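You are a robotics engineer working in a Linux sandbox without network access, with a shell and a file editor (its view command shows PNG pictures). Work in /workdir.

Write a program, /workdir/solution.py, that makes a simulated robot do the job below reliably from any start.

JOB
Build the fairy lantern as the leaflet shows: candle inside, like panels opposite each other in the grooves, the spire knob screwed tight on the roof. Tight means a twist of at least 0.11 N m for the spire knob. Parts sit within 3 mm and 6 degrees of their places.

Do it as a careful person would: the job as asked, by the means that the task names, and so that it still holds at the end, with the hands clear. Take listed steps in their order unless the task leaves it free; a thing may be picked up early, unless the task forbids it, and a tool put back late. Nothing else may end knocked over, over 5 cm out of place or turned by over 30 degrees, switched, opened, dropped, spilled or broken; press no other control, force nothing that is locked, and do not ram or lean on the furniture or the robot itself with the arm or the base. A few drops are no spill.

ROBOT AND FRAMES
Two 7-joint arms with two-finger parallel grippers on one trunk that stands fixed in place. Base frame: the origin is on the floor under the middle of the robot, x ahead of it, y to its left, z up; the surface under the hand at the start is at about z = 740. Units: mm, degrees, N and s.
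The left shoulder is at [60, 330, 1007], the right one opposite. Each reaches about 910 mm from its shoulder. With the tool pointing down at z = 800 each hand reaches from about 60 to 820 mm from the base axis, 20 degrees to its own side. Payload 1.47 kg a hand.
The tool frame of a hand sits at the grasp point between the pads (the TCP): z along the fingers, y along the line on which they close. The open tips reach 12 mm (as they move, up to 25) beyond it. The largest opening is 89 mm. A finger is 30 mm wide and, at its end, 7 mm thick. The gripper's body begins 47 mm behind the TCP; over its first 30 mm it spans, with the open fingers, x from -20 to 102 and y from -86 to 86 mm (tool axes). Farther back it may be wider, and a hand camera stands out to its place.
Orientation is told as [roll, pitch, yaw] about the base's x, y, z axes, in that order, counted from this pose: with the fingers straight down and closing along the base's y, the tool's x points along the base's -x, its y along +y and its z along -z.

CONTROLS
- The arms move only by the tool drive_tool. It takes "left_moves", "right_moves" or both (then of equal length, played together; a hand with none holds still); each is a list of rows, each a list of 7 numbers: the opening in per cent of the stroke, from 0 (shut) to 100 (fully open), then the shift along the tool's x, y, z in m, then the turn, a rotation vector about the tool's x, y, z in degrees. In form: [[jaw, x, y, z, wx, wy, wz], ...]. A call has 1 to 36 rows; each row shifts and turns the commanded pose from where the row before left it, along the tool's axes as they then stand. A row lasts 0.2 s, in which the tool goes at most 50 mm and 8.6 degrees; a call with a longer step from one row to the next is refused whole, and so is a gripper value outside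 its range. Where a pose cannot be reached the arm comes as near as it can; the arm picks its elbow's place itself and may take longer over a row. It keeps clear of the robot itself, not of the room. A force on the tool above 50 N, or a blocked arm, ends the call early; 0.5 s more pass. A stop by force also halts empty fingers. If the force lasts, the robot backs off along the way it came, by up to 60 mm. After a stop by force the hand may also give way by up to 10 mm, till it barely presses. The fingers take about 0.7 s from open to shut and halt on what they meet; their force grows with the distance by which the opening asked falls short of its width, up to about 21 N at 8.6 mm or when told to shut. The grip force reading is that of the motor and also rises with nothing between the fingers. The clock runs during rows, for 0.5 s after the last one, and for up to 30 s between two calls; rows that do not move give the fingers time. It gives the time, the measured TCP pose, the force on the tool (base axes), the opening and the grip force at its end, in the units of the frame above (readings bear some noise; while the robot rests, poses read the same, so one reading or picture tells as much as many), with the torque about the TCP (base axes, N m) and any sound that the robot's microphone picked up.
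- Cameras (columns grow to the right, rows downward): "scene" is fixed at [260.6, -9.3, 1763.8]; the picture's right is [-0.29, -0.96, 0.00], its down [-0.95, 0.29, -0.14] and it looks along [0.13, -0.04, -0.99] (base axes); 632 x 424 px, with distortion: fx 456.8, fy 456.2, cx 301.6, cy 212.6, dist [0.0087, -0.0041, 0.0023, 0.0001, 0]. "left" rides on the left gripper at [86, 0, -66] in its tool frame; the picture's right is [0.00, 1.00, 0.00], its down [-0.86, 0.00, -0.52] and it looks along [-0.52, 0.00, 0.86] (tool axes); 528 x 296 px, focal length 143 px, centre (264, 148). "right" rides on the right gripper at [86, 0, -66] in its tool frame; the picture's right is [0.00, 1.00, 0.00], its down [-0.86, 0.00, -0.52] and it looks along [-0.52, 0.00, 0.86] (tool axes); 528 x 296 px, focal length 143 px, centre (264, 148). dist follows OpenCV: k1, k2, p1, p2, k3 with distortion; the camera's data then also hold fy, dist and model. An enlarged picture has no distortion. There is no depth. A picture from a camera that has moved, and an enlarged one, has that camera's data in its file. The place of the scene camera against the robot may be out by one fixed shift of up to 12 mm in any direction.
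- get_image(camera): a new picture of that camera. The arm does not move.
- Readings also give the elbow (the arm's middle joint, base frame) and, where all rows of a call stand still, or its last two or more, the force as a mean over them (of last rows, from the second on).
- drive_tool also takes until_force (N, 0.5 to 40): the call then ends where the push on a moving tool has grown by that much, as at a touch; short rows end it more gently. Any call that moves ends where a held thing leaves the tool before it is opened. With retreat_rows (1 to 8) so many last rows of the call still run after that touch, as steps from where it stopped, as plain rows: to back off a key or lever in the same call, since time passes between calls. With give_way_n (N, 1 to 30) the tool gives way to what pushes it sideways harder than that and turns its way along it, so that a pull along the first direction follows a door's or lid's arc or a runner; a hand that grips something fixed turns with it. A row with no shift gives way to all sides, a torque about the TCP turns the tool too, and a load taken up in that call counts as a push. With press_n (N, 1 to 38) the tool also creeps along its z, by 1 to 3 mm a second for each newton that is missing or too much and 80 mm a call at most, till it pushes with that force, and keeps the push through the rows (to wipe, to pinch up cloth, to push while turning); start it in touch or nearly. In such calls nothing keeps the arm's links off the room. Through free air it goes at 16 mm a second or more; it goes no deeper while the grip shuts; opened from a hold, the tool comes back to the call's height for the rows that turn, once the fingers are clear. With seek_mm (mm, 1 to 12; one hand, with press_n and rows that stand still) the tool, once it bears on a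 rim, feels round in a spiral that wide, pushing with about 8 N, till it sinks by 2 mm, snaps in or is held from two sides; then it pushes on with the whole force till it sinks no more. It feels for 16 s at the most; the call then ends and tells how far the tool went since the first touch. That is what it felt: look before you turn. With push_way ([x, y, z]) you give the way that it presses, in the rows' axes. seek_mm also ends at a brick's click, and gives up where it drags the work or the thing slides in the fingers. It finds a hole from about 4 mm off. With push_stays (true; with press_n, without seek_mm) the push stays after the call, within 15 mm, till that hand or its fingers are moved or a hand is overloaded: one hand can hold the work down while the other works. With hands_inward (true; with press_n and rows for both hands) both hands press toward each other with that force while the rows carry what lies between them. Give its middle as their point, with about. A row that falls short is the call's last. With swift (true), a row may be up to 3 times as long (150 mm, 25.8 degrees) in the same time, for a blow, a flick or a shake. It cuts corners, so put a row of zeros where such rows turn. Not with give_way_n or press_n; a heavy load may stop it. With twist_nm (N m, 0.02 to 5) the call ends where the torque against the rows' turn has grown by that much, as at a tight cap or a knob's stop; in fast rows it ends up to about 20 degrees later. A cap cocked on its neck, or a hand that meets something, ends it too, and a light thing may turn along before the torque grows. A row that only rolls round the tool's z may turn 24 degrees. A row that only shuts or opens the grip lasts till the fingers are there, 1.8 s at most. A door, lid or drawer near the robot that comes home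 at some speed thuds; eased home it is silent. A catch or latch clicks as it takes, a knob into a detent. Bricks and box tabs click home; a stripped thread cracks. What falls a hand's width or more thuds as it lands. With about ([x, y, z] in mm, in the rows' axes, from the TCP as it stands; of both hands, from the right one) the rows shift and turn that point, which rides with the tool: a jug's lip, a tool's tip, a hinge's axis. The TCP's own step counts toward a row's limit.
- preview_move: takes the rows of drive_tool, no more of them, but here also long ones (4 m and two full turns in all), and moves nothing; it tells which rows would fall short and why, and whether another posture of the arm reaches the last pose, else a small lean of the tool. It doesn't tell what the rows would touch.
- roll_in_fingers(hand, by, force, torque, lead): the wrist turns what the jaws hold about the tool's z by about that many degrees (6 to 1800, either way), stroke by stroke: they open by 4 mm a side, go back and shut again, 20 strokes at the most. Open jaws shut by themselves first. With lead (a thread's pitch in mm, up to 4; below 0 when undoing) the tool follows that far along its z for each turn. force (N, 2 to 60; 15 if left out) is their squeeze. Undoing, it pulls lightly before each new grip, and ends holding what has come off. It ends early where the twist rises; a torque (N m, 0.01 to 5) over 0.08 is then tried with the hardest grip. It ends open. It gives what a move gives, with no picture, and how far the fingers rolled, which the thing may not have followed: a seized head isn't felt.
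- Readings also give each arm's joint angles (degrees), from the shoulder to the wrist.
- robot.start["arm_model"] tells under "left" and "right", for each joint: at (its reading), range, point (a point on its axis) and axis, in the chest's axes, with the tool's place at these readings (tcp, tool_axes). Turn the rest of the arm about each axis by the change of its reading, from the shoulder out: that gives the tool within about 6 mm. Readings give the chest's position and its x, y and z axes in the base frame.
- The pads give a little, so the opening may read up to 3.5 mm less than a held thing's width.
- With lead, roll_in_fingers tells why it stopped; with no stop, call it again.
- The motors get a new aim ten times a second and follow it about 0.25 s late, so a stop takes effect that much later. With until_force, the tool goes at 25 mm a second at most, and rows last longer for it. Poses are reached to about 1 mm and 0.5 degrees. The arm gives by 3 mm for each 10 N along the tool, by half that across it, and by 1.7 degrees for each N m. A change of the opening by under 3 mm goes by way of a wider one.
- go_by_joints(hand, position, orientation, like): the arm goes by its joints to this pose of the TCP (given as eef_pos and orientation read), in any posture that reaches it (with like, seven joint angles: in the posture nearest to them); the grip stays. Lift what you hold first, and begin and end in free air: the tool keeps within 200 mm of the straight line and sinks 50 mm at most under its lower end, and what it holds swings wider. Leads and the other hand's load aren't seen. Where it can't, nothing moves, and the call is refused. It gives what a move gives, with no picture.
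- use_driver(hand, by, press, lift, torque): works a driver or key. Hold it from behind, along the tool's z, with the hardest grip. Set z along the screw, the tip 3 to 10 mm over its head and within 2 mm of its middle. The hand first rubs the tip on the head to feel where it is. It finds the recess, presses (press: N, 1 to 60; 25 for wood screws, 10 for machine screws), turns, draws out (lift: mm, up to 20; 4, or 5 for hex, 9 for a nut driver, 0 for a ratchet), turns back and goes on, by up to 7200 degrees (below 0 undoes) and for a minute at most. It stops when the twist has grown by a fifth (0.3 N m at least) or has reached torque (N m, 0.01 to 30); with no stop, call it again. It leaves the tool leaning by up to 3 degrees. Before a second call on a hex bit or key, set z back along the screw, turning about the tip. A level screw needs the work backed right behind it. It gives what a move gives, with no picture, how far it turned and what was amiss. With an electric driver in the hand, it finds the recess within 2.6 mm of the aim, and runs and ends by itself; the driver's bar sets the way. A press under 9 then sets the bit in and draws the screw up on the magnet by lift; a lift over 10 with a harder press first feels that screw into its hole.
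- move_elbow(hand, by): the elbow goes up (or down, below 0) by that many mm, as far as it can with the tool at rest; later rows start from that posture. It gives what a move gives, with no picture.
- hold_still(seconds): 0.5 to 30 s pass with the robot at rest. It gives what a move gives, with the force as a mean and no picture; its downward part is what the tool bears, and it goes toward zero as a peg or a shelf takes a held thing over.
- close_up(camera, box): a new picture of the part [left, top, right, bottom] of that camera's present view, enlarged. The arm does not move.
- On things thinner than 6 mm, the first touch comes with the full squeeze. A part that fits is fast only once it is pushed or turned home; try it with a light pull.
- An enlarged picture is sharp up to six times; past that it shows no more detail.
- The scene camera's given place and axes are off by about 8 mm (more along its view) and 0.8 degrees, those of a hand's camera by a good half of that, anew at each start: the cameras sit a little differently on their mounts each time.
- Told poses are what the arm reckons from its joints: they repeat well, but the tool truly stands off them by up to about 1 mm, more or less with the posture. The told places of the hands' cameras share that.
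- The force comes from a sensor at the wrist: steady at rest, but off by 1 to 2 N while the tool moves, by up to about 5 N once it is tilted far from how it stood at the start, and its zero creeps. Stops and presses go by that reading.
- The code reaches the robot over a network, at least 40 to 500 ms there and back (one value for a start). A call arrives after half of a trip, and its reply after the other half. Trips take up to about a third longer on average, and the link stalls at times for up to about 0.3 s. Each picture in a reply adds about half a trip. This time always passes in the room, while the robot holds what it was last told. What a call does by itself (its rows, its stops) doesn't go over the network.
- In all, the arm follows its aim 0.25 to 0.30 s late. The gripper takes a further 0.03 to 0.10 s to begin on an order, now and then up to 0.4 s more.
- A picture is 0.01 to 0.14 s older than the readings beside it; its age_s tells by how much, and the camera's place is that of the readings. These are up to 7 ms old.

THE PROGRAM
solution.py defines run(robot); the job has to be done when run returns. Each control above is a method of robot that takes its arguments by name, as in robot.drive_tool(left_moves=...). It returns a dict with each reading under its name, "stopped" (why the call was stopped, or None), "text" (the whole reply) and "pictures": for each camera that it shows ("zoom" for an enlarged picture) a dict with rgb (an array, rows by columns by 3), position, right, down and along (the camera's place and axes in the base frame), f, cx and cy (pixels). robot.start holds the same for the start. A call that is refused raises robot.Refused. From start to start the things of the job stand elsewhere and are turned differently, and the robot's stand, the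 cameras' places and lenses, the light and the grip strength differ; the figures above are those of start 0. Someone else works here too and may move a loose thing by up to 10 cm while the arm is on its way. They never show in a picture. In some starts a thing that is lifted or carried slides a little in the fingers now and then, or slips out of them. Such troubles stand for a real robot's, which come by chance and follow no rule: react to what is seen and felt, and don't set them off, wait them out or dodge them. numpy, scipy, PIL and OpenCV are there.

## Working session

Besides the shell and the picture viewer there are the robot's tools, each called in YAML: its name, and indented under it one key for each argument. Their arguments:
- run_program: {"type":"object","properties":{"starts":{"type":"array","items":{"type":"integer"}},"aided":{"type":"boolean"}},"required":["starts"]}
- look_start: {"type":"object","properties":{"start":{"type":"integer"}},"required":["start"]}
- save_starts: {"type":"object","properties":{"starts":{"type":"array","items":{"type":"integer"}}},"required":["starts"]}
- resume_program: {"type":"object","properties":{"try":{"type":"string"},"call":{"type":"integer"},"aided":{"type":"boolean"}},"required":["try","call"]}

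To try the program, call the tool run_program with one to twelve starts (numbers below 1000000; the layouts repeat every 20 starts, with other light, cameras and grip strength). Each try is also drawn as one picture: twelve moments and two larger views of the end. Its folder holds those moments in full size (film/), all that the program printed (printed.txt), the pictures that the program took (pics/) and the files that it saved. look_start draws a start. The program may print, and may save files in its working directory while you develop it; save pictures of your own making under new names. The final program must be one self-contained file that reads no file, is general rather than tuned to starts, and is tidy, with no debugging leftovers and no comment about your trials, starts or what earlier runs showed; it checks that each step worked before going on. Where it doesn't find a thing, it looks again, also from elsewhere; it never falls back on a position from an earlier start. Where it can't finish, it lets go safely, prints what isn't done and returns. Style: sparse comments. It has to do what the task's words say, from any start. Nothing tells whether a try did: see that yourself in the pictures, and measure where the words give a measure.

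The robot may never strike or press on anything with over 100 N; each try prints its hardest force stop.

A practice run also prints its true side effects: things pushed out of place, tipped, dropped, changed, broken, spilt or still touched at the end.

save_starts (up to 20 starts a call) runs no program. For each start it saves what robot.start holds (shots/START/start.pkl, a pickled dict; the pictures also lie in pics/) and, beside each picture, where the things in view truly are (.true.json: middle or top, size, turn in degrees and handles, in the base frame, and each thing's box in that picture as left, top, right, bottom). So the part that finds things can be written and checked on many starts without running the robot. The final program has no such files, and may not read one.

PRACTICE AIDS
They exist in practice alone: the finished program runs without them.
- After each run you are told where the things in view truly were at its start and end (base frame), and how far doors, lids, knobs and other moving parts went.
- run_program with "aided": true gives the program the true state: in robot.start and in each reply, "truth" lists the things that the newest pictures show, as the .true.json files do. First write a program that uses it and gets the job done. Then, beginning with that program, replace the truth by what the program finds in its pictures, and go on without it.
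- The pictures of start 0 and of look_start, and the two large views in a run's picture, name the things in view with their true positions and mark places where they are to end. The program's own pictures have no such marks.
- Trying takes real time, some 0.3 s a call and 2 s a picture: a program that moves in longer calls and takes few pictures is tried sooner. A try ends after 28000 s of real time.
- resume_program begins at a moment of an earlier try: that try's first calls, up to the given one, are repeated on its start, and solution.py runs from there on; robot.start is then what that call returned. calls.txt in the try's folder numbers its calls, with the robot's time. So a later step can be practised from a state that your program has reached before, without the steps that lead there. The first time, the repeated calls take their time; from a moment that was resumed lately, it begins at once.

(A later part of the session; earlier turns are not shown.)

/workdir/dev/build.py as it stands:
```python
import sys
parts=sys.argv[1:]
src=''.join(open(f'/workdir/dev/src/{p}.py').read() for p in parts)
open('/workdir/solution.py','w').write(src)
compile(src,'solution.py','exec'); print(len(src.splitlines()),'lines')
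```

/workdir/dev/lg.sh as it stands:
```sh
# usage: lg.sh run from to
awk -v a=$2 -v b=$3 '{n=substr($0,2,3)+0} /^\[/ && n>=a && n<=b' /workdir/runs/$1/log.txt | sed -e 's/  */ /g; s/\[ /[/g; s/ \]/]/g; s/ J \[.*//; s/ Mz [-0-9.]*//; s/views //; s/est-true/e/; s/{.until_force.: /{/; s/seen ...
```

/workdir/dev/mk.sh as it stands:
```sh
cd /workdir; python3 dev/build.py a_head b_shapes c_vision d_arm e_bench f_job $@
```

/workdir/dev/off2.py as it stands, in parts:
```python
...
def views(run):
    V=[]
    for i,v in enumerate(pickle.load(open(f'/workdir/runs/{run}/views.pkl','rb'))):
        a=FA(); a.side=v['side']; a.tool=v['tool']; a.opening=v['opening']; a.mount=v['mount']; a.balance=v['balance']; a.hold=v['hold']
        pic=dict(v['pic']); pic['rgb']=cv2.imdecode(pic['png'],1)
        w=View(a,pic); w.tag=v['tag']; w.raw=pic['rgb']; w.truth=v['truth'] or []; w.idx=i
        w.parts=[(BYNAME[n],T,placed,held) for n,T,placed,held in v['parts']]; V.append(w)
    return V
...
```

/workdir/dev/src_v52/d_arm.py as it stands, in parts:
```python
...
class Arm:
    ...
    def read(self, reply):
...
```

```bash
cd /workdir; cat dev/src/z_drop.py dev/src/z_place.py; grep -h "the held thing left" -A1 runs/0[345]*/log.txt | grep -v "^--" | paste - - | sed -e 's/ (.*measured one//; s/  */ /g' | cut -c1-150 | tail -40
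```

```text
# ================================================================ FORCED DROPS (development only)
import random
DROP = dict(armed=False, rng=None, plan=None, count=collections.Counter())
WHICH = lambda rng: {('post', rng.randint(1, 4)), (rng.choice(['moon panel', 'star panel']), rng.randint(1, 2)), (rng.choice(['candle', 'roof', 'spire knob']), 1)}
_put = Job.put
def _put2(s, arm, place):
    if DROP['rng'] is None:
        DROP['rng'] = random.Random(int(abs(arm.mount).sum() * 1e6)); DROP['plan'] = eval(open('/workdir/dev/drop.txt').read())(DROP['rng']); log('NOTE plan', DROP['plan'])
    n = arm.load.kind.name; DROP['count'][n] += 1
    DROP['armed'] = (n, DROP['count'][n]) in DROP['plan']
    return _put(s, arm, place)
Job.put = _put2
_dr2 = Arm.drive
def _drive2(s, rows, **o):
    if s.load and DROP['armed'] and len(rows) > 5 and not o:
        DROP['armed'] = False; k = DROP['rng'].randrange(0, len(rows) - 3)
        _dr2(s, rows[:k] + [[min(100, (s.width + 14) / STROKE * 100)] + r[1:] for r in rows[k:k + 3]] + [s.row()] * 3)
        s.aim = s.tool; log('NOTE forced drop', s.load.kind.name, f'row {k} of {len(rows)}', (s.tool @ s.hold)[:3, 3]); return 'dropped'
    return _dr2(s, rows, **o)
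Arm.drive = _drive2


# ================================================================ FORCED BAD PLACES (development only)
BAD = eval(open('/workdir/dev/bad.txt').read())
_put3 = Job.put
def _put4(s, arm, place):
    part = arm.load
    if BAD and BAD[0][0] == part.kind.name:
        _, x, y, yaw, tilt, up = BAD.pop(0)
        R = rot(Z * yaw) @ rot(Y * tilt)
        spot = s.base.pose[:3, 3] + (x, y, up)
        opts = [pose(spot - R @ part.kind.middle * (1, 1, 0) - Z * (part.kind.corners @ R[2]).min(), R) @ t for t in turns(part.kind)]
        T = min(opts, key=lambda T: s.cost(arm, T @ inv(arm.hold), arm.width + 8, part))
        log('NOTE bad place', T[:3, 3], s.cost(arm, T @ inv(arm.hold), arm.width + 8, part))
        goal = T @ inv(arm.hold)
        s.travel(arm, goal @ pose(-Z * 50)); arm.move(goal, step=10, rest=1); s.others(); arm.load = None; arm.grip(arm.width + 10); arm.move(arm.aim @ STANDOFF, step=15)
        raise Lost(part, 'was put in a bad place')
    return _put3(s, arm, place)
Job.put = _put4
NOPLAN = [0]
_put5 = Job.put
def _put6(s, arm, place):
    try: return _put5(s, arm, place)
    except Lost as e:
        if 'bad place' in str(e): NOPLAN[0] = 2 * (len(BAD) % 2 == 0)
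        raise
Job.put = _put6
_plan = Job.plan
def _plan2(s, parts, places):
    if NOPLAN[0]:
        NOPLAN[0] -= 1
        if NOPLAN[0] == 0: return Plan(NEVER, *[None] * 6)
    return _plan(s, parts, places)
Job.plan = _plan2
[ 11 929] STOP drive_tool stopped in row 15	[ 11 929] SOUND ['heard: thud']
[ 77 1131] STOP drive_tool stopped in row 9	[ 77 1131] SOUND ['heard: thud']
[ 11 928] STOP drive_tool stopped in row 11	[ 11 928] TROUBLE in cross : a spire knob slipped out of the fingers
[220 1499] STOP drive_tool stopped in row 35	[220 1499] SOUND ['heard: thud']
[206 429] STOP drive_tool stopped in row 7	[206 429] TROUBLE in cross : a moon panel slipped out of the fingers
[299 630] STOP drive_tool stopped in row 16	[299 630] SOUND ['heard: thud']
[315 744] STOP drive_tool stopped in row 20	[315 744] SOUND ['heard: thud']
[302 592] STOP drive_tool stopped in row 20	[302 592] SOUND ['heard: thud']
[126 262] STOP drive_tool stopped in row 8	[126 262] TROUBLE in cross : a post slipped out of the fingers
[261 494] STOP drive_tool stopped in row 21	[261 494] drive 30 {'until_force': 6.0} STOPPED left tcp [494.4 -8.9 923. ] yaw -180 tip [ 0. -0.1] w 0.0 
[142 266] STOP drive_tool stopped in row 15	[142 266] SOUND ['heard: thud']
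[162 320] STOP drive_tool stopped in row 6	[162 320] TROUBLE in cross : a post slipped out of the fingers
[149 918] STOP drive_tool stopped in row 12	[149 918] SOUND ['heard: thud']
[208 1058] STOP drive_tool stopped in row 16	[208 1058] SOUND ['heard: thud']
[280 1292] STOP drive_tool stopped in row 19	[280 1292] SOUND ['heard: thud']
[294 587] STOP drive_tool stopped in row 17	[294 587] SOUND ['heard: thud']
[144 332] STOP drive_tool stopped in row 10	[144 332] TROUBLE in cross : a post slipped out of the fingers
[316 773] STOP drive_tool stopped in row 13	[316 773] TROUBLE in cross : a roof slipped out of the fingers
[ 37 537] STOP drive_tool stopped in row 8	[ 37 537] TROUBLE in cross : a star panel slipped out of the fingers
[301 590] STOP drive_tool stopped in row 16	[301 590] SOUND ['heard: thud']
[328 655] STOP drive_tool stopped in row 24	[328 655] TROUBLE in cross : a spire knob slipped out of the fingers
```

```bash
cd /workdir; echo "lambda rng: {('moon panel', rng.randint(1, 2)), ('star panel', rng.randint(1, 2))}" > dev/drop.txt; sh dev/mk.sh z_debug z_drop
```

```text
1794 lines
```

run_program:
  starts: [1300,1301,1304,1305,1307,1310,1311,1317]

```text
start 1300: the program ran to its end; ended at 1856 s after 580 calls; force stops 0; side effects: fl panel0 on the floor; picture: runs/053_start1300/film.png
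truly, at the start (base frame, mm): electric candle middle [289.0, -199.0, 777.0], turned -52.0 degrees; grooved post middle [330.0, 145.0, 813.0], turned -90.0 degrees; grooved post middle [400.0, 145.0, 813.0], turned -90.0 degrees; grooved post middle [470.0, 145.0, 813.0], turned -90.0 degrees; grooved post middle [540.0, 145.0, 813.0], turned -90.0 degrees; moon panel middle [327.0, 247.0, 803.0], turned -90.0 degrees; star panel middle [397.0, 247.0, 803.0], turned -90.0 degrees; moon panel middle [537.0, 247.0, 803.0], turned -90.0 degrees; star panel middle [467.0, 247.0, 803.0], turned -90.0 degrees; lantern roof middle [531.0, -205.0, 785.0], turned 75.0 degrees; spire knob middle [475.0, -333.0, 770.0], turned -38.0 degrees; lantern base middle [445.0, -15.0, 761.0], turned -90.0 degrees; lantern project board middle [435.0, -15.0, 754.0], turned -90.0 degrees; lantern leaflet middle [774.0, 67.0, 873.0], turned -82.0 degrees
truly, at the end (base frame, mm): electric candle middle [446.0, -15.0, 791.0], turned -82.0 degrees; grooved post middle [402.0, 28.0, 821.0], turned -90.0 degrees; grooved post middle [402.0, -58.0, 821.0], turned 0.0 degrees; grooved post middle [488.0, 28.0, 821.0], turned -90.0 degrees; grooved post middle [488.0, -58.0, 821.0], turned 90.0 degrees; moon panel middle [118.0, 336.0, 2.0], turned 60.0 degrees; star panel middle [397.0, 247.0, 803.0], turned -90.0 degrees; moon panel middle [488.0, -15.0, 820.0], turned 90.0 degrees; star panel middle [467.0, 247.0, 803.0], turned -90.0 degrees; lantern roof middle [531.0, -205.0, 785.0], turned 75.0 degrees; spire knob middle [475.0, -333.0, 770.0], turned -38.0 degrees; green t-shirt middle [615.0, -524.0, 775.0], its own corners (two of the hem, then the upper outer ends) [[572.0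, -524.0, 745.0], [615.0, -540.0, 745.0], [664.0, -604.0, 745.0], [604.0, -418.0, 747.0]], the middle of its top edge [665.0, -499.0, 745.0], 20% lying open; shirt basket middle [620.0, -520.0, 765.0], turned -90.0 degrees; purple t-shirt middle [625.0, 494.0, 775.0], its own corners (two of the hem, then the upper outer ends) [[668.0, 494.0, 745.0], [625.0, 510.0, 745.0], [576.0, 574.0, 745.0], [636.0, 388.0, 747.0]], the middle of its top edge [575.0, 469.0, 745.0], 20% lying open; shirt basket middle [620.0, 490.0, 765.0], turned -90.0 degrees
Trying again: a moon panel slipped out of the fingers.
Trying again: a moon panel is nowhere to be seen.
Trying again: a moon panel is not where it was.
Trying again: a moon panel is nowhere to be seen.
Trying again: a moon panel is nowhere to be seen.
Trying again: a moon panel is nowhere to be seen.
Trying again: a moon panel is nowhere to be seen.
Trying again: a moon panel is nowhere to be seen.
Trying again: a moon panel is nowhere to be seen.
Trying again: a moon panel is nowhere to be seen.
Trying again: a moon panel is nowhere to be seen.
Trying again: a moon panel is nowhere to be seen.
Trying again: a moon panel is nowhere to be seen.
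Trying again: a moon panel is nowhere to be seen.
Trying again: a moon panel is nowhere to be seen.
Stopped, as a moon panel cannot be built in. Not done: moon panel, star panel, roof, spire knob.
t 1856 calls 580 cpu 1423

start 1301: the program ran to its end; ended at 985 s after 470 calls; force stops 0; side effects: none; picture: runs/053_start1301/film.png
truly, at the start (base frame, mm): electric candle middle [387.0, -58.0, 777.0], turned 41.0 degrees; grooved post middle [430.0, 245.0, 813.0], turned -90.0 degrees; grooved post middle [500.0, 245.0, 813.0], turned -90.0 degrees; grooved post middle [570.0, 245.0, 813.0], turned -90.0 degrees; grooved post middle [640.0, 245.0, 813.0], turned -90.0 degrees; moon panel middle [427.0, 347.0, 803.0], turned -90.0 degrees; star panel middle [497.0, 347.0, 803.0], turned -90.0 degrees; moon panel middle [637.0, 347.0, 803.0], turned -90.0 degrees; star panel middle [567.0, 347.0, 803.0], turned -90.0 degrees; lantern roof middle [634.0, -69.0, 785.0], turned 89.0 degrees; spire knob middle [358.0, 110.0, 759.0], turned -144.0 degrees; lantern base middle [545.0, 85.0, 761.0], turned -90.0 degrees; lantern project board middle [535.0, 85.0, 754.0], turned -90.0 degrees; lantern leaflet middle [831.0, 1.0, 873.0], turned -90.0 degrees
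truly, at the end (base frame, mm): electric candle middle [545.0, 86.0, 791.0], turned -79.0 degrees; grooved post middle [501.0, 43.0, 821.0], turned 90.0 degrees; grooved post middle [502.0, 129.0, 821.0], turned -92.0 degrees; grooved post middle [588.0, 128.0, 821.0], turned -91.0 degrees; grooved post middle [587.0, 42.0, 821.0], turned 89.0 degrees; moon panel middle [588.0, 84.0, 820.0], turned 89.0 degrees; star panel middle [544.0, 42.0, 820.0], turned -1.0 degrees; moon panel middle [502.0, 87.0, 820.0], turned 89.0 degrees; star panel middle [546.0, 128.0, 820.0], turned -1.0 degrees; lantern roof middle [545.0, 85.0, 905.0], turned -2.0 degrees; spire knob middle [545.0, 85.0, 950.0], turned -135.0 degrees; green t-shirt middle [715.0, -424.0, 775.0], its own corners (two of the hem, then the upper outer ends) [[672.0, -424.0, 745.0], [715.0, -440.0, 745.0], [764.0, -504.0, 745.0], [704.0, -318.0, 747.0]], the middle of its top edge [766.0, -399.0, 745.0], 20% lying open; shirt basket middle [720.0, -420.0, 765.0], turned -90.0 degrees; purple t-shirt middle [724.0, 594.0, 775.0], its own corners (two of the hem, then the upper outer ends) [[768.0, 594.0, 745.0], [725.0, 610.0, 745.0], [676.0, 674.0, 745.0], [735.0, 488.0, 747.0]], the middle of its top edge [674.0, 570.0, 745.0], 20% lying open; shirt basket middle [720.0, 590.0, 765.0], turned -90.0 degrees
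Trying again: a moon panel slipped out of the fingers.
Trying again: a star panel slipped out of the fingers.
The lantern is built.
t 985 calls 470 cpu 139

start 1304: the program ran to its end; ended at 986 s after 458 calls; force stops 0; side effects: none; picture: runs/053_start1304/film.png
truly, at the start (base frame, mm): electric candle middle [246.0, 47.0, 766.0], turned 179.0 degrees; grooved post middle [330.0, 195.0, 813.0], turned -90.0 degrees; grooved post middle [400.0, 195.0, 813.0], turned -90.0 degrees; grooved post middle [470.0, 195.0, 813.0], turned -90.0 degrees; grooved post middle [540.0, 195.0, 813.0], turned -90.0 degrees; moon panel middle [327.0, 297.0, 803.0], turned -90.0 degrees; star panel middle [397.0, 297.0, 803.0], turned -90.0 degrees; moon panel middle [537.0, 297.0, 803.0], turned -90.0 degrees; star panel middle [467.0, 297.0, 803.0], turned -90.0 degrees; lantern roof middle [537.0, -210.0, 785.0], turned 46.0 degrees; spire knob middle [418.0, -98.0, 770.0], turned -9.0 degrees; lantern base middle [445.0, 35.0, 761.0], turned -90.0 degrees; lantern project board middle [435.0, 35.0, 754.0], turned -90.0 degrees; purple t-shirt middle [625.0, 544.0, 775.0], its own corners (two of the hem, then the upper outer ends) [[668.0, 544.0, 745.0], [625.0, 560.0, 745.0], [576.0, 624.0, 745.0], [636.0, 438.0, 747.0]], the middle of its top edge [575.0, 519.0, 745.0], 20% lying open; shirt basket middle [620.0, 540.0, 765.0], turned -90.0 degrees; lantern leaflet middle [776.0, -42.0, 873.0], turned -85.0 degrees
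truly, at the end (base frame, mm): grooved post middle [403.0, 79.0, 821.0], turned -1.0 degrees; grooved post middle [489.0, 78.0, 821.0], turned -90.0 degrees; grooved post middle [488.0, -8.0, 821.0], turned 88.0 degrees; grooved post middle [402.0, -7.0, 821.0], turned 0.0 degrees; moon panel middle [489.0, 34.0, 820.0], turned -91.0 degrees; star panel middle [445.0, -8.0, 820.0], turned 0.0 degrees; moon panel middle [402.0, 36.0, 820.0], turned 89.0 degrees; star panel middle [446.0, 79.0, 820.0], turned 179.0 degrees; lantern roof middle [445.0, 35.0, 905.0], turned -92.0 degrees; spire knob middle [445.0, 35.0, 950.0], turned -168.0 degrees; green t-shirt middle [615.0, -474.0, 775.0], its own corners (two of the hem, then the upper outer ends) [[572.0, -474.0, 745.0], [615.0, -490.0, 745.0], [664.0, -554.0, 745.0], [604.0, -368.0, 747.0]], the middle of its top edge [665.0, -449.0, 745.0], 20% lying open; shirt basket middle [620.0, -470.0, 765.0], turned -90.0 degrees; purple t-shirt middle [625.0, 544.0, 775.0], its own corners (two of the hem, then the upper outer ends) [[668.0, 544.0, 745.0], [625.0, 560.0, 745.0], [576.0, 624.0, 745.0], [636.0, 438.0, 747.0]], the middle of its top edge [575.0, 519.0, 745.0], 20% lying open; shirt basket middle [620.0, 540.0, 765.0], turned -90.0 degrees
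Trying again: a moon panel slipped out of the fingers.
Trying again: a star panel slipped out of the fingers.
The lantern is built.
t 986 calls 458 cpu 146

start 1305: the program ran to its end; ended at 2329 s after 868 calls; force stops 0; side effects: none; picture: runs/053_start1305/film.png
truly, at the start (base frame, mm): electric candle middle [676.0, -198.0, 777.0], turned 93.0 degrees; grooved post middle [430.0, 95.0, 813.0], turned -90.0 degrees; grooved post middle [500.0, 95.0, 813.0], turned -90.0 degrees; grooved post middle [570.0, 95.0, 813.0], turned -90.0 degrees; grooved post middle [640.0, 95.0, 813.0], turned -90.0 degrees; moon panel middle [427.0, 197.0, 803.0], turned -90.0 degrees; star panel middle [497.0, 197.0, 803.0], turned -90.0 degrees; moon panel middle [637.0, 197.0, 803.0], turned -90.0 degrees; star panel middle [567.0, 197.0, 803.0], turned -90.0 degrees; lantern roof middle [407.0, -359.0, 785.0], turned 86.0 degrees; spire knob middle [414.0, -117.0, 770.0], turned 80.0 degrees; lantern project board middle [535.0, -65.0, 754.0], turned -90.0 degrees; lantern base middle [545.0, -65.0, 761.0], turned -90.0 degrees
truly, at the end (base frame, mm): electric candle middle [545.0, -64.0, 791.0], turned -57.0 degrees; grooved post middle [503.0, -21.0, 821.0], turned -1.0 degrees; grooved post middle [589.0, -22.0, 821.0], turned -90.0 degrees; grooved post middle [502.0, -107.0, 821.0], turned 0.0 degrees; grooved post middle [588.0, -108.0, 821.0], turned 88.0 degrees; moon panel middle [502.0, -64.0, 820.0], turned -92.0 degrees; star panel middle [546.0, -22.0, 820.0], turned 178.0 degrees; moon panel middle [588.0, -66.0, 820.0], turned 89.0 degrees; star panel middle [544.0, -108.0, 820.0], turned -2.0 degrees; lantern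 roof middle [545.0, -65.0, 905.0], turned 88.0 degrees; spire knob middle [545.0, -65.0, 950.0], turned 72.0 degrees; green t-shirt middle [716.0, -574.0, 775.0], its own corners (two of the hem, then the upper outer ends) [[672.0, -574.0, 745.0], [715.0, -590.0, 745.0], [764.0, -654.0, 745.0], [705.0, -468.0, 747.0]], the middle of its top edge [766.0, -549.0, 745.0], 20% lying open; shirt basket middle [720.0, -570.0, 765.0], turned -90.0 degrees
Trying again: a moon panel slipped out of the fingers.
Trying again: a moon panel does not go into its place.
Trying again: a moon panel does not go into its place.
Trying again: a moon panel is not where it was.
Trying again: a moon panel was not gripped well.
Trying again: a moon panel was not gripped well.
Trying again: a moon panel was not gripped well.
Trying again: a moon panel was not gripped well.
Trying again: a star panel slipped out of the fingers.
Trying again: a star panel slipped out of the fingers.
Trying again: a spire knob slipped out of the fingers.
Trying again: a spire knob lay where no hand could take it.
Trying again: a spire knob lay where no hand could take it.
Trying again: a spire knob slipped out of the fingers.
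Trying again: a spire knob lay where no hand could take it.
The lantern is built.
t 2329 calls 868 cpu 412

start 1307: the program ran to its end; ended at 1190 s after 492 calls; force stops 0; side effects: none; picture: runs/053_start1307/film.png
truly, at the start (base frame, mm): electric candle middle [394.0, -226.0, 777.0], turned -172.0 degrees; grooved post middle [330.0, 95.0, 813.0], turned -90.0 degrees; grooved post middle [400.0, 95.0, 813.0], turned -90.0 degrees; grooved post middle [470.0, 95.0, 813.0], turned -90.0 degrees; grooved post middle [540.0, 95.0, 813.0], turned -90.0 degrees; moon panel middle [327.0, 197.0, 803.0], turned -90.0 degrees; star panel middle [397.0, 197.0, 803.0], turned -90.0 degrees; moon panel middle [537.0, 197.0, 803.0], turned -90.0 degrees; star panel middle [467.0, 197.0, 803.0], turned -90.0 degrees; lantern roof middle [393.0, -366.0, 785.0], turned -54.0 degrees; spire knob middle [244.0, -227.0, 759.0], turned -175.0 degrees; lantern base middle [445.0, -65.0, 761.0], turned -90.0 degrees; lantern project board middle [435.0, -65.0, 754.0], turned -90.0 degrees; lantern leaflet middle [769.0, -85.0, 873.0], turned -91.0 degrees
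truly, at the end (base frame, mm): electric candle middle [445.0, -64.0, 791.0], turned 8.0 degrees; grooved post middle [403.0, -21.0, 821.0], turned -1.0 degrees; grooved post middle [489.0, -22.0, 821.0], turned -91.0 degrees; grooved post middle [402.0, -107.0, 821.0], turned -1.0 degrees; grooved post middle [488.0, -108.0, 821.0], turned 179.0 degrees; moon panel middle [402.0, -64.0, 820.0], turned 89.0 degrees; star panel middle [444.0, -108.0, 820.0], turned -1.0 degrees; moon panel middle [488.0, -66.0, 820.0], turned 89.0 degrees; star panel middle [446.0, -22.0, 820.0], turned -1.0 degrees; lantern roof middle [445.0, -65.0, 905.0], turned 178.0 degrees; spire knob middle [445.0, -65.0, 950.0], turned -23.0 degrees; green t-shirt middle [616.0, -574.0, 775.0], its own corners (two of the hem, then the upper outer ends) [[572.0, -574.0, 745.0], [615.0, -590.0, 745.0], [664.0, -654.0, 745.0], [605.0, -468.0, 747.0]], the middle of its top edge [666.0, -549.0, 745.0], 20% lying open; shirt basket middle [620.0, -570.0, 765.0], turned -90.0 degrees; purple t-shirt middle [625.0, 444.0, 775.0], its own corners (two of the hem, then the upper outer ends) [[668.0, 444.0, 745.0], [625.0, 460.0, 745.0], [576.0, 524.0, 745.0], [636.0, 338.0, 747.0]], the middle of its top edge [574.0, 420.0, 745.0], 20% lying open; shirt basket middle [620.0, 440.0, 765.0], turned -90.0 degrees
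Trying again: a moon panel slipped out of the fingers.
Trying again: a moon panel was in the fingers' way.
Trying again: a star panel slipped out of the fingers.
The lantern is built.
t 1190 calls 492 cpu 175

start 1310: the program ran to its end; ended at 1008 s after 471 calls; force stops 0; side effects: none; picture: runs/053_start1310/film.png
truly, at the start (base frame, mm): electric candle middle [291.0, 67.0, 777.0], turned -149.0 degrees; grooved post middle [280.0, 195.0, 813.0], turned -90.0 degrees; grooved post middle [350.0, 195.0, 813.0], turned -90.0 degrees; grooved post middle [420.0, 195.0, 813.0], turned -90.0 degrees; grooved post middle [490.0, 195.0, 813.0], turned -90.0 degrees; moon panel middle [277.0, 297.0, 803.0], turned -90.0 degrees; star panel middle [347.0, 297.0, 803.0], turned -90.0 degrees; moon panel middle [487.0, 297.0, 803.0], turned -90.0 degrees; star panel middle [417.0, 297.0, 803.0], turned -90.0 degrees; lantern roof middle [460.0, -215.0, 785.0], turned -164.0 degrees; spire knob middle [293.0, -275.0, 770.0], turned -54.0 degrees; purple t-shirt middle [575.0, 544.0, 775.0], its own corners (two of the hem, then the upper outer ends) [[618.0, 544.0, 745.0], [575.0, 560.0, 745.0], [526.0, 624.0, 745.0], [586.0, 438.0, 747.0]], the middle of its top edge [525.0, 519.0, 745.0], 20% lying open; lantern base middle [395.0, 35.0, 761.0], turned -90.0 degrees; shirt basket middle [570.0, 540.0, 765.0], turned -90.0 degrees; lantern project board middle [385.0, 35.0, 754.0], turned -90.0 degrees; lantern leaflet middle [724.0, 17.0, 873.0], turned -81.0 degrees
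truly, at the end (base frame, mm): grooved post middle [353.0, 79.0, 821.0], turned -91.0 degrees; grooved post middle [352.0, -7.0, 821.0], turned -1.0 degrees; grooved post middle [439.0, 78.0, 821.0], turned -91.0 degrees; grooved post middle [438.0, -8.0, 821.0], turned 89.0 degrees; moon panel middle [352.0, 36.0, 820.0], turned -92.0 degrees; star panel middle [396.0, 78.0, 820.0], turned 178.0 degrees; moon panel middle [438.0, 35.0, 820.0], turned 88.0 degrees; star panel middle [394.0, -8.0, 820.0], turned -1.0 degrees; lantern roof middle [395.0, 35.0, 905.0], turned 178.0 degrees; spire knob middle [395.0, 35.0, 950.0], turned 81.0 degrees; green t-shirt middle [565.0, -474.0, 775.0], its own corners (two of the hem, then the upper outer ends) [[522.0, -474.0, 745.0], [565.0, -490.0, 745.0], [614.0, -554.0, 745.0], [554.0, -368.0, 747.0]], the middle of its top edge [615.0, -449.0, 745.0], 20% lying open; shirt basket middle [570.0, -470.0, 765.0], turned -90.0 degrees; purple t-shirt middle [575.0, 544.0, 775.0], its own corners (two of the hem, then the upper outer ends) [[618.0, 544.0, 745.0], [575.0, 560.0, 745.0], [526.0, 624.0, 745.0], [586.0, 438.0, 747.0]], the middle of its top edge [525.0, 519.0, 745.0], 20% lying open; shirt basket middle [570.0, 540.0, 765.0], turned -90.0 degrees; folded teal t-shirt middle [830.0, -430.0, 771.0], turned -89.0 degrees
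Trying again: a moon panel slipped out of the fingers.
Trying again: a star panel slipped out of the fingers.
The lantern is built.
t 1008 calls 471 cpu 133

start 1311: the program ran to its end; ended at 1147 s after 495 calls; force stops 0; side effects: none; picture: runs/053_start1311/film.png
truly, at the start (base frame, mm): electric candle middle [553.0, -150.0, 777.0], turned 96.0 degrees; grooved post middle [330.0, 45.0, 813.0], turned -90.0 degrees; grooved post middle [400.0, 45.0, 813.0], turned -90.0 degrees; grooved post middle [470.0, 45.0, 813.0], turned -90.0 degrees; grooved post middle [540.0, 45.0, 813.0], turned -90.0 degrees; moon panel middle [327.0, 147.0, 803.0], turned -90.0 degrees; star panel middle [397.0, 147.0, 803.0], turned -90.0 degrees; moon panel middle [537.0, 147.0, 803.0], turned -90.0 degrees; star panel middle [467.0, 147.0, 803.0], turned -90.0 degrees; lantern roof middle [345.0, -422.0, 785.0], turned -97.0 degrees; spire knob middle [320.0, -152.0, 770.0], turned 178.0 degrees; lantern base middle [445.0, -115.0, 761.0], turned -90.0 degrees; lantern project board middle [435.0, -115.0, 754.0], turned -90.0 degrees; purple t-shirt middle [625.0, 394.0, 775.0], its own corners (two of the hem, then the upper outer ends) [[668.0, 394.0, 745.0], [625.0, 410.0, 745.0], [576.0, 474.0, 745.0], [636.0, 288.0, 747.0]], the middle of its top edge [574.0, 370.0, 745.0], 20% lying open; shirt basket middle [620.0, 390.0, 765.0], turned -90.0 degrees
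truly, at the end (base frame, mm): electric candle middle [446.0, -115.0, 791.0], turned -85.0 degrees; grooved post middle [403.0, -72.0, 821.0], turned -90.0 degrees; grooved post middle [402.0, -158.0, 821.0], turned -2.0 degrees; grooved post middle [489.0, -72.0, 821.0], turned -92.0 degrees; grooved post middle [488.0, -159.0, 821.0], turned -180.0 degrees; moon panel middle [402.0, -115.0, 820.0], turned -91.0 degrees; star panel middle [444.0, -158.0, 820.0], turned 179.0 degrees; moon panel middle [488.0, -116.0, 820.0], turned -91.0 degrees; star panel middle [446.0, -72.0, 820.0], turned -2.0 degrees; lantern roof middle [445.0, -115.0, 905.0], turned -91.0 degrees; spire knob middle [445.0, -115.0, 950.0], turned 98.0 degrees; green t-shirt middle [616.0, -624.0, 775.0], its own corners (two of the hem, then the upper outer ends) [[572.0, -624.0, 745.0], [615.0, -640.0, 745.0], [664.0, -704.0, 745.0], [605.0, -518.0, 747.0]], the middle of its top edge [666.0, -599.0, 745.0], 20% lying open; shirt basket middle [620.0, -620.0, 765.0], turned -90.0 degrees; purple t-shirt middle [625.0, 394.0, 775.0], its own corners (two of the hem, then the upper outer ends) [[668.0, 394.0, 745.0], [625.0, 410.0, 745.0], [576.0, 474.0, 745.0], [636.0, 288.0, 747.0]], the middle of its top edge [574.0, 370.0, 745.0], 20% lying open
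Trying again: a moon panel slipped out of the fingers.
Trying again: a moon panel lay where no hand could take it.
Trying again: a star panel slipped out of the fingers.
The lantern is built.
t 1147 calls 495 cpu 170

start 1317: the program ran to its end; ended at 935 s after 422 calls; force stops 0; side effects: none; picture: runs/053_start1317/film.png
truly, at the start (base frame, mm): electric candle middle [501.0, -67.0, 777.0], turned 91.0 degrees; grooved post middle [330.0, 195.0, 813.0], turned -90.0 degrees; grooved post middle [400.0, 195.0, 813.0], turned -90.0 degrees; grooved post middle [470.0, 195.0, 813.0], turned -90.0 degrees; grooved post middle [540.0, 195.0, 813.0], turned -90.0 degrees; moon panel middle [327.0, 297.0, 803.0], turned -90.0 degrees; star panel middle [397.0, 297.0, 803.0], turned -90.0 degrees; moon panel middle [537.0, 297.0, 803.0], turned -90.0 degrees; star panel middle [467.0, 297.0, 803.0], turned -90.0 degrees; lantern roof middle [454.0, -170.0, 785.0], turned -80.0 degrees; spire knob middle [352.0, -92.0, 770.0], turned -147.0 degrees; lantern base middle [445.0, 35.0, 761.0], turned -90.0 degrees; lantern project board middle [435.0, 35.0, 754.0], turned -90.0 degrees; lantern leaflet middle [729.0, 86.0, 873.0], turned -90.0 degrees; purple t-shirt middle [625.0, 544.0, 775.0], its own corners (two of the hem, then the upper outer ends) [[668.0, 544.0, 745.0], [625.0, 560.0, 745.0], [576.0, 624.0, 745.0], [635.0, 438.0, 747.0]], the middle of its top edge [574.0, 520.0, 745.0], 20% lying open; shirt basket middle [620.0, 540.0, 765.0], turned -90.0 degrees
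truly, at the end (base frame, mm): electric candle middle [445.0, 35.0, 791.0], turned -1.0 degrees; grooved post middle [402.0, 78.0, 821.0], turned -90.0 degrees; grooved post middle [402.0, -8.0, 821.0], turned 0.0 degrees; grooved post middle [488.0, -9.0, 821.0], turned 91.0 degrees; grooved post middle [488.0, 78.0, 821.0], turned -89.0 degrees; moon panel middle [327.0, 297.0, 803.0], turned -90.0 degrees; star panel middle [397.0, 297.0, 803.0], turned -90.0 degrees; moon panel middle [461.0, 46.0, 800.0], turned 21.0 degrees; star panel middle [467.0, 297.0, 803.0], turned -90.0 degrees; lantern roof middle [454.0, -170.0, 785.0], turned -80.0 degrees; spire knob middle [352.0, -92.0, 770.0], turned -147.0 degrees; green t-shirt middle [616.0, -474.0, 775.0], its own corners (two of the hem, then the upper outer ends) [[572.0, -474.0, 745.0], [615.0, -490.0, 745.0], [664.0, -554.0, 745.0], [605.0, -368.0, 747.0]], the middle of its top edge [666.0, -449.0, 745.0], 20% lying open; shirt basket middle [620.0, -470.0, 765.0], turned -90.0 degrees; purple t-shirt middle [625.0, 544.0, 775.0], its own corners (two of the hem, then the upper outer ends) [[668.0, 544.0, 745.0], [625.0, 560.0, 745.0], [576.0, 624.0, 745.0], [635.0, 438.0, 747.0]], the middle of its top edge [574.0, 520.0, 745.0], 20% lying open; shirt basket middle [620.0, 540.0, 765.0], turned -90.0 degrees
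Trying again: a moon panel slipped out of the fingers.
Trying again: a moon panel is not where it was.
Trying again: the left arm does not reach its goal.
Trying again: the left arm does not reach its goal.
Trying again: the left arm does not reach its goal.
Trying again: a moon panel lay where no hand could take it.
Trying again: the left arm does not reach its goal.
Trying again: the left arm does not reach its goal.
Trying again: the left arm does not reach its goal.
Trying again: a moon panel lay where no hand could take it.
Trying again: the left arm does not reach its goal.
Trying again: the left arm does not reach its goal.
Trying again: the left arm does not reach its goal.
Trying again: a moon panel lay where no hand could take it.
Trying again: the left arm does not reach its goal.
Trying again: the left arm does not reach its goal.
Stopped, as a moon panel cannot be built in. Not done: moon panel, star panel, roof, spire knob.
t 935 calls 422 cpu 221
```

```bash
cd /workdir; python3 dev/summ.py 053_start1300 | cut -c1-200 | head -8;  python3 dev/summ.py 053_start1305 053_start1317 | cut -c1-200; grep -h "forced drop" runs/053_*/log.txt | cut -c12-100
```

```text
== 053_start1300 Stopped, as a moon panel cannot be built in. Not done: moon panel, star panel, roof, spire knob.
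   [ 77 161] NOTE plan {('star panel', 1), ('moon panel', 2)}
    cand/r/p-15; post/l+p; post/l+p; post/l+p; post/l+p; moon/l;
   [216 421] NOTE forced drop moon panel row 5 of 33 [337.2 214.1 905.7]
   [216 421] TROUBLE in cross : a moon panel slipped out of the fingers
   [240 469] TROUBLE in find_again : a moon panel is nowhere to be seen
   [264 544] find_again [559.2 446.2 780.1] lean 43.0 yaw -83.2 cpu 45.8
   [279 600] TROUBLE in examine : a moon panel is not where it was
== 053_start1305 The lantern is built.
   [ 77 185] NOTE plan {('star panel', 2), ('moon panel', 1)}
    cand/r; post/l; post/l sl2; post/l; post/l+p;
   [185 428] NOTE forced drop moon panel row 15 of 22 [513.9 -44.5 934.7]
   [185 428] TROUBLE in cross : a moon panel slipped out of the fingers
   [194 447] find_again [538.6 101.1 787.3] lean 0.4 yaw 0.6 cpu 15.0
    moon/l sl6;
   [265 624] TROUBLE in put : a moon panel does not go into its place
   [292 681] TROUBLE in put : a moon panel does not go into its place
   [308 723] TROUBLE in examine : a moon panel is not where it was
   [318 745] find_again [ 514.8 -157.6 762.7] lean 89.5 yaw 88.7 cpu 16.1
    moon/r/p90/c174 relay
   [334 798] TROUBLE in seize : a moon panel was not gripped well
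   [341 811] find_again [ 515.3 -158.5 763.3] lean 89.5 yaw 88.3 cpu 18.7
    moon/r/p90/c205 relay
   [357 865] TROUBLE in seize : a moon panel was not gripped well
   [364 878] find_again [ 515.2 -158.4 763. ] lean 89.5 yaw 88.5 cpu 18.3
    moon/r/p90/c334 relay
   [380 933] TROUBLE in seize : a moon panel was not gripped well
   [387 946] find_again [ 514.8 -158.1 763.1] lean 89.5 yaw 88.7 cpu 19.1
    moon/l/p90/c774 relay
   [410 1020] TROUBLE in seize : a moon panel was not gripped well
   [417 1033] find_again [ 545.6 -221.4 752.5] lean 90.2 yaw -130.9 cpu 18.3
    moon/l/p115/c164 relay
   [449 1135] hand_over done 
    moon/l/p115/c165 x2 dz2; star/l;
   [501 1264] NOTE forced drop star panel row 11 of 21 [530.1 45. 931.5]
   [501 1264] TROUBLE in cross : a star panel slipped out of the fingers
   [508 1276] find_again [590. 21. 776.5] lean 0.3 yaw 58.4 cpu 16.1
    star/l/p65/c242 relay
   [530 1345] hand_over done 
   [531 1348] STOP drive_tool stopped in row 10 (left hand): the held thing left the tool; the commanded pose is now the measured one
   [531 1348] TROUBLE in cross : a star panel slipped out of the fingers
   [539 1365] find_again [567.6 13.1 799.2] lean 14.5 yaw -111.5 cpu 19.1
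    star/r/c59 x2; roof/r;
   [606 1548] STOP drive_tool stopped in row 16 (left hand): the held thing left the tool; the commanded pose is now the measured one
   [606 1548] TROUBLE in cross : a spire knob slipped out of the fingers
   [620 1574] find_again [ 459.6 -139.2 760.9] lean 114.9 yaw 57.7 cpu 15.3
   [632 1629] TROUBLE in fetch : a spire knob lay where no hand could take it
   [643 1655] find_again [ 460.5 -148.8 760.1] lean 115.1 yaw 40.2 cpu 11.5
   [654 1708] TROUBLE in fetch : a spire knob lay where no hand could take it
   [667 1733] find_again [419.1 -69. 760.6] lean 112.4 yaw 105.4 cpu 6.5
    spir/r/p-110/c312 relay
   [697 1830] MISSED [ 461.4 -209.4 1042.9] yaw 165 left tcp [ 460.3 -208.3 1018.5] yaw 165 tip [0. 0.] w 46.7 F [ 0.5 0.8 -0.3] Mz 0.0 J [ 52 58 9 21 -7 102 40]
   [706 1853] STOP drive_tool stopped in row 26 (left hand): the held thing left the tool; the commanded pose is now the measured one
   [706 1853] TROUBLE in cross : a spire knob slipped out of the fingers
   [718 1877] find_again [ 459.2 -106.4 761.2] lean 115.1 yaw 49.0 cpu 11.4
   [729 1925] TROUBLE in fetch : a spire knob lay where no hand could take it
   [743 1952] find_again [445.4 -44.8 764.3] lean 90.7 yaw 47.2 cpu 5.6
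    spir/r/p-110/c311 relay spir/r dz7; [866  2320] 
== 053_start1317 Stopped, as a moon panel cannot be built in. Not done: moon panel, star panel, roof, spire knob.
   [ 77 160] NOTE plan {('star panel', 1), ('moon panel', 1)}
    cand/l; post/l+p; post/l+p; post/l+p; post/l+p;
   [186 362] NOTE forced drop moon panel row 13 of 22 [435. 95.1 933.8]
   [186 362] TROUBLE in cross : a moon panel slipped out of the fingers
   [194 373] find_again [473.7 37.5 791.5] lean 139.2 yaw -158.6 cpu 14.7
    moon/r/p135/c139 relay
   [206 411] TROUBLE in examine : a moon panel is not where it was
   [217 431] find_again [460.3 58.1 794.8] lean 24.8 yaw -157.5 cpu 17.1
    moon/l/p115/c967 relay
   [229 473] MISSED [529.9 85.4 830.8] yaw 21 left tcp [526.3 83.6 940.1] yaw 45 tip [-23.1 59.8] w 88.8 F [ 0.8 -0.5 -1. ] Mz -0.11 J [ 6 76 30 19 19 134 -99]
   [230 474] MISSED [526.3 83.6 987.6] yaw 45 left tcp [524.6 84.5 963.4] yaw 46 tip [-23.3 59.5] w 88.8 F [ 0.9 -0.5 -1.6] Mz -0.1 J [ 2 73 46 25 9 132 -94]
   [231 474] REFUSED go_by_joints it found no way there; nothing moved
   [231 474] TROUBLE in cross : the left arm does not reach its goal
    moon/l/p-65/c933 relay
   [245 504] MISSED [529.8 85.8 830.5] yaw 21 left tcp [520.4 129.3 839.7] yaw 43 tip [-24.2 61.9] w 88.8 F [ 0.9 -0.5 -1.7] Mz -0.11 J [ -4 72 32 45 11 120 -114]
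   [247 506] REFUSED go_by_joints it found no way there; nothing moved
   [247 506] TROUBLE in cross : the left arm does not reach its goal
    moon/l/p-65/c980 relay
   [260 534] MISSED [529.9 85.2 830.7] yaw 21 left tcp [521.3 128.2 840.1] yaw 44 tip [-24.1 61.9] w 88.8 F [ 0.4 -0.8 -1.2] Mz -0.13 J [ -6 74 38 44 6 120 -110]
   [262 536] REFUSED go_by_joints it found no way there; nothing moved
   [262 536] TROUBLE in cross : the left arm does not reach its goal
   [267 544] TROUBLE in fetch : a moon panel lay where no hand could take it
   [274 563] find_again [464.2 59.8 790.9] lean 139.9 yaw -159.4 cpu 15.2
    moon/l/p-65/c923 relay
   [287 612] MISSED [529.8 85.7 830.7] yaw 21 left tcp [521.9 88.4 939.1] yaw 43 tip [-25.2 63.7] w 88.8 F [ 0.4 -0.7 -1.3] Mz -0.11 J [ 3 77 40 22 15 134 -99]
   [288 613] MISSED [521.9 88.4 987.4] yaw 43 left tcp [519. 88.3 962.8] yaw 43 tip [-25. 63.7] w 88.8 F [ 0.8 -0.2 -1.4] Mz -0.07 J [ 3 76 41 21 16 136 -97]
   [289 613] REFUSED go_by_joints it found no way there; nothing moved
   [289 613] TROUBLE in cross : the left arm does not reach its goal
    moon/l/p-65/c923 relay
   [303 642] MISSED [529.8 85.4 831. ] yaw 21 left tcp [522. 129.9 841.7] yaw 45 tip [-24. 61.4] w 88.8 F [ 0.4 -0.8 -1.2] Mz -0.13 J [ -6 73 34 45 9 120 -111]
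   [305 644] REFUSED go_by_joints it found no way there; nothing moved
   [305 644] TROUBLE in cross : the left arm does not reach its goal
    moon/l/p-65/c947 relay
   [318 674] MISSED [529.8 85.7 830.8] yaw 21 left tcp [521.7 129.9 841.3] yaw 44 tip [-23.7 61.6] w 88.8 F [ 0.4 -0.2 -1.4] Mz -0.05 J [ -8 75 42 45 3 120 -108]
   [320 676] REFUSED go_by_joints it found no way there; nothing moved
   [320 676] TROUBLE in cross : the left arm does not reach its goal
   [325 683] TROUBLE in fetch : a moon panel lay where no hand could take it
   [332 702] find_again [464.3 59.6 791.7] lean 140.1 yaw -159.0 cpu 16.0
    moon/l/p-65/c922 relay
   [345 752] MISSED [529.8 85.4 830.6] yaw 21 left tcp [521.5 88. 938.7] yaw 46 tip [-24.3 63.1] w 88.8 F [ 1. 0.3 -0.8] Mz -0.02 J [ 5 78 34 19 19 136 -97]
   [346 753] MISSED [521.5 88. 987.4] yaw 46 left tcp [519.4 88.8 962.2] yaw 46 tip [-24.3 63.1] w 88.8 F [ 0.6 -0.3 -1.3] Mz -0.07 J [ 4 75 36 21 19 136 -95]
   [347 753] REFUSED go_by_joints it found no way there; nothing moved
   [347 753] TROUBLE in cross : the left arm does not reach its goal
    moon/l/p-65/c924 relay
   [361 783] MISSED [529.5 85.9 830.5] yaw 21 left tcp [521.8 130.8 841.5] yaw 45 tip [-24. 61.3] w 88.8 F [ 0.7 -0.4 -1.4] Mz -0.08 J [ -4 72 31 46 11 120 -112]
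   [363 785] REFUSED go_by_joints it found no way there; nothing moved
   [363 785] TROUBLE in cross : the left arm does not reach its goal
    moon/l/p-65/c948 relay
   [376 813] MISSED [529.8 85.6 830.7] yaw 21 left tcp [521.3 130.7 841. ] yaw 45 tip [-24.2 61.4] w 88.8 F [ 0.8 -0.5 -1.1] Mz -0.09 J [ -5 72 31 46 11 120 -113]
   [378 815] REFUSED go_by_joints it found no way there; nothing moved
   [378 815] TROUBLE in cross : the left arm does not reach its goal
   [383 823] TROUBLE in fetch : a moon panel lay where no hand could take it
   [390 844] find_again [464. 59.9 790.9] lean 140.2 yaw -159.6 cpu 19.1
    moon/l/p-65/c924 relay
   [403 896] MISSED [530. 85.3 830.5] yaw 21 left tcp [521.1 87.5 939.5] yaw 45 tip [-24.2 63.2] w 88.8 F [ 0.6 -0.1 -1.4] Mz -0.04 J [ 3 77 41 23 13 134 -97]
   [404 897] MISSED [521.1 87.5 987.5] yaw 45 left tcp [519.1 88.6 962.1] yaw 45 tip [-24.3 63.2] w 88.8 F [ 0.8 -0.4 -1.3] Mz -0.1 J [ 2 76 46 23 11 135 -94]
   [405 897] REFUSED go_by_joints it found no way there; nothing moved
   [405 897] TROUBLE in cross : the left arm does not reach its goal
    moon/l/p-65/c924 relay
   [419 927] MISSED [529.7 85.7 830.5] yaw 21 left tcp [521. 131.3 840.4] yaw 44 tip [-23.5 61.7] w 88.8 F [ 0.7 -0.6 -1.1] Mz -0.1 J [ -3 72 29 45 12 121 -114]
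   [421 928] REFUSED go_by_joints it found no way there; nothing moved
   [421 928] TROUBLE in cross : the left arm does not reach its goal
    [421   928] 
 NOTE forced drop moon panel row 5 of 33 [337.2 214.1 905.7]
 NOTE forced drop moon panel row 9 of 23 [501.7 225.7 919.6]
 NOTE forced drop star panel row 10 of 23 [556.9 194.9 933.5]
 NOTE forced drop moon panel row 15 of 23 [465.5  72.3 933.7]
 NOTE forced drop star panel row 2 of 22 [469.9 275.7 905.8]
 NOTE forced drop moon panel row 15 of 22 [513.9 -44.5 934.7]
 NOTE forced drop star panel row 11 of 21 [530.1  45.  931.5]
 NOTE forced drop moon panel row 2 of 22 [538.3 195.8 907. ]
 NOTE forced drop star panel row 15 of 23 [437.9 -65.3 934.6]
 NOTE forced drop moon panel row 23 of 31 [443.3  57.7 934.8]
 NOTE forced drop star panel row 11 of 20 [383.1 133.  934.5]
 NOTE forced drop moon panel row 7 of 22 [356.2  46.8 905.3]
 NOTE forced drop star panel row 1 of 21 [396.6 147.7 881.8]
 NOTE forced drop moon panel row 13 of 22 [435.   95.1 933.8]
```

```bash
cd /workdir; sh dev/lg.sh 053_start1305 186 205 170 | grep -v "fit base"; sh dev/lg.sh 053_start1305 293 420 170 | grep -v "fit base" | head -34; sh dev/lg.sh 053_start1305 502 531 170; cat > /tmp/a.py <<'E'
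exec(open('dev/off2.py').read())
V=views('053_start1305')
print([(v.idx,v.tag[:4]) for v in V if v.tag in('find_again','examine','fetch')][15:])
E
python3 /tmp/a.py
```

```text
[194 447] find_again [538.6 101.1 787.3] lean 0.4 yaw 0.6 cpu 15.0
[198 469] look_over ok 
[198 469] plan moon cost 11.7 left at [427.2 197.7 803] pitch 0 w 3 -> [-42.5 0 20] 
[203 485] fit moon [59, 60] sc 0.87 [89 89] moved [-0.4 -0.1 0 -0.2 -0.6 0.1] [426.9 197.6 803] lean 3.8 yaw 0.0 
[203 485] plan moon cost 11.1 left at [426.9 197.6 803] pitch 0 w 3 -> [-42.5 0 20] 
[294 690] drive 10 {4} right tcp [543.8 -195.2 826.7] yaw -180 tip [-0.1 -0.1] w 3.2 F [0.3 0.1 -0.6]
[300 700] look_over ok 
[300 700] plan moon cost 27.5 left at [543.8 -194.7 794.3] pitch 15 w 3 -> [42.5 0 20] 
[308 723] fit moon [85, 86] sc 0.03 [6 1] moved [-5.2 0.9 -0.1 -0.2 -0.5 -7.1] [544.7 -189.5 794.2] lean 0.9 yaw -96.5 
[308 723] TROUBLE in examine : a moon is not where it was
[318 745] find_again [514.8 -157.6 762.7] lean 89.5 yaw 88.7 cpu 16.1
[322 768] look_over ok 
[322 768] plan moon cost 173.7 right at [514.8 -157.6 762.7] pitch 90 w 75 relay -> [42.5 0 20] 
[326 780] fit moon [92, 93] sc 0.86 [87 88] moved [-0.5 0.4 -0.3 0.1 0.3 -1] [514.5 -157.4 763.3] lean 89.8 yaw 89.6 
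[326 780] plan moon cost 171.5 right at [514.5 -157.4 763.3] pitch 90 w 75 relay -> [42.5 0 20] 
[328 785] fit moon [92, 93, 94] sc 0.87 [87 88 89] moved [-0.1 0.1 0 0 -0 0.1] [514.5 -157.3 763.4] lean 89.8 yaw 89.5 
[330 790] drive 14 {4} STOPPED right tcp [477.8 -160.4 776.2] yaw -180 tip [15.7 0.1] w 89.0 F [-0.5 0.6 1.4]
[334 798] TROUBLE in seize : a moon was not gripped well
[341 811] find_again [515.3 -158.5 763.3] lean 89.5 yaw 88.3 cpu 18.7
[345 837] look_over ok 
[345 837] plan moon cost 204.7 right at [515.3 -158.5 763.3] pitch 90 w 75 relay -> [42.5 0 20] 
[349 848] fit moon [100, 101] sc 0.86 [87 88] moved [-0.1 0.5 0.3 -0.1 0.2 -1.6] [515.6 -158.1 763.6] lean 89.7 yaw 88.9 
[349 848] plan moon cost 202.0 right at [515.6 -158.1 763.6] pitch 90 w 75 relay -> [42.5 0 20] 
[351 853] fit moon [100, 101, 102] sc 0.87 [87 88 88] moved [0.1 -0 -0.1 -0 0 -0] [515.5 -158 763.5] lean 89.7 yaw 88.9 
[353 859] drive 15 {4} STOPPED right tcp [534.5 -161.3 776.4] yaw -180 tip [15.6 -0.4] w 88.3 F [-0.5 0.4 0.7]
[357 865] TROUBLE in seize : a moon was not gripped well
[364 878] find_again [515.2 -158.4 763] lean 89.5 yaw 88.5 cpu 18.3
[368 904] look_over ok 
[368 904] plan moon cost 333.5 right at [515.2 -158.4 763] pitch 90 w 75 relay -> [42.5 0 20] 
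[372 916] fit moon [108, 109] sc 0.86 [87 88] moved [0.1 0.7 -0.1 -0.1 0.3 -1.4] [515.1 -157.7 763.2] lean 89.7 yaw 89.3 
[372 916] plan moon cost 332.1 right at [515.1 -157.7 763.2] pitch 90 w 75 relay -> [42.5 0 20] 
[374 921] fit moon [108, 109, 110] sc 0.87 [87 88 88] moved [-0.2 0.1 -0 0 -0 0] [515.1 -157.7 763.4] lean 89.7 yaw 89.2 
[376 927] drive 14 {4} STOPPED right tcp [553.7 -162.2 776.6] yaw -180 tip [15.8 0.1] w 89.0 F [-1 1 1.2]
[380 933] TROUBLE in seize : a moon was not gripped well
[387 946] find_again [514.8 -158.1 763.1] lean 89.5 yaw 88.7 cpu 19.1
[391 972] look_over ok 
[391 972] plan moon cost 773.5 left at [514.8 -158.1 763.1] pitch 90 w 75 relay -> [42.5 0 20] 
[399 995] fit moon [116, 117] sc 0.87 [87 89] moved [0.4 0.6 0.6 -0.1 0.5 -1.4] [515.4 -157.3 762.9] lean 90.0 yaw 90.4 
[399 995] plan moon cost 848.8 right at [515.4 -157.3 762.9] pitch 90 w 75 relay -> [42.5 0 20] 
[508 1276] find_again [590 21 776.5] lean 0.3 yaw 58.4 cpu 16.1
[512 1300] fit base [146, 147] sc 0.80 [79 81] moved [0.1 0.4 0.5 -0 0 0.2] [545.3 -63.9 761.3] lean 0.0 yaw 0.1 
[512 1300] look_over ok 
[512 1300] plan star cost 87.4 right at [590 21 776.5] pitch 30 w 3 -> [0 42.5 20] 
[520 1322] fit star [148, 149] sc 0.58 [59 60] moved [3.3 -7.2 -2.5 -0.9 -4 -0.3] [597.9 20.1 774.1] lean 4.4 yaw 58.1 
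[520 1322] plan star cost 241.9 left at [597.9 20.1 774.1] pitch 65 w 3 relay -> [0 42.5 20] 
[526 1336] fit star [148, 149, 150] sc 0.63 [58 60 69] moved [0 -0 -1.3 -0.2 0.4 0.2] [598 20.1 772.7] lean 4.1 yaw 58.3 
[529 1343] seize left tcp [565.7 37.5 807.2] yaw 146 tip [-33.2 -57.5] w 3.2 F [0.3 1.3 1.1]
[530 1345] hand_over done 
[531 1348] STOP drive_tool stopped in row 10 (left hand): the held thing left the tool; the commanded pose is now the measured one
[531 1348] TROUBLE in cross : a star slipped out of the fingers
[(51, 'exam'), (52, 'exam'), (53, 'fetc'), (54, 'find'), (55, 'find'), (56, 'find'), (59, 'exam'), (60, 'exam'), (61, 'fetc'), (66, 'exam'), (67, 'exam'), (68, 'fetc'), (85, 'exam'), (86, 'exam'), (87, 'find'), (88, 'find'), (89, 'find'), (92, 'exam'), (93, 'exam'), (94, 'fetc'), (95, 'find'), (96, 'find'), (97, 'find'), (100, 'exam'), (101, 'exam'), (102, 'fetc'), (103, 'find'), (104, 'find'), (105, 'find'), (108, 'exam'), (109, 'exam'), (110, 'fetc'), (111, 'find'), (112, 'find'), (113, 'find'), (116, 'exam'), (117, 'exam'), (118, 'fetc'), (119, 'find'), (120, 'find'), (121, 'find'), (124, 'exam'), (125, 'exam'), (126, 'fetc'), (133, 'exam'), (134, 'exam'), (135, 'fetc'), (140, 'exam'), (141, 'exam'), (142, 'fetc'), (143, 'find'), (144, 'find'), (145, 'find'), (148, 'exam'), (149, 'exam'), (150, 'fetc'), (151, 'find'), (152, 'find'), (153, 'find'), (156, 'exam'), (157, 'exam'), (158, 'fetc'), (163, 'exam'), (164, 'exam'), (165, 'fetc'), (169, 'exam'), (170, 'exam'), (171, 'fetc'), (172, 'find'), (173, 'find'), (174, 'find'), (177, 'find'), (178, 'find'), (179, 'find'), (182, 'find'), (183, 'find'), (184, 'find'), (187, 'exam'), (188, 'exam'), (189, 'fetc'), (190, 'exam'), (191, 'exam'), (192, 'fetc'), (193, 'find'), (194, 'find'), (195, 'find'), (198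, 'find'), (199, 'find'), (200, 'find'), (203, 'exam'), (204, 'exam'), (205, 'fetc'), (206, 'exam'), (207, 'exam'), (208, 'fetc'), (209, 'exam'), (210, 'exam'), (211, 'fetc')]
```

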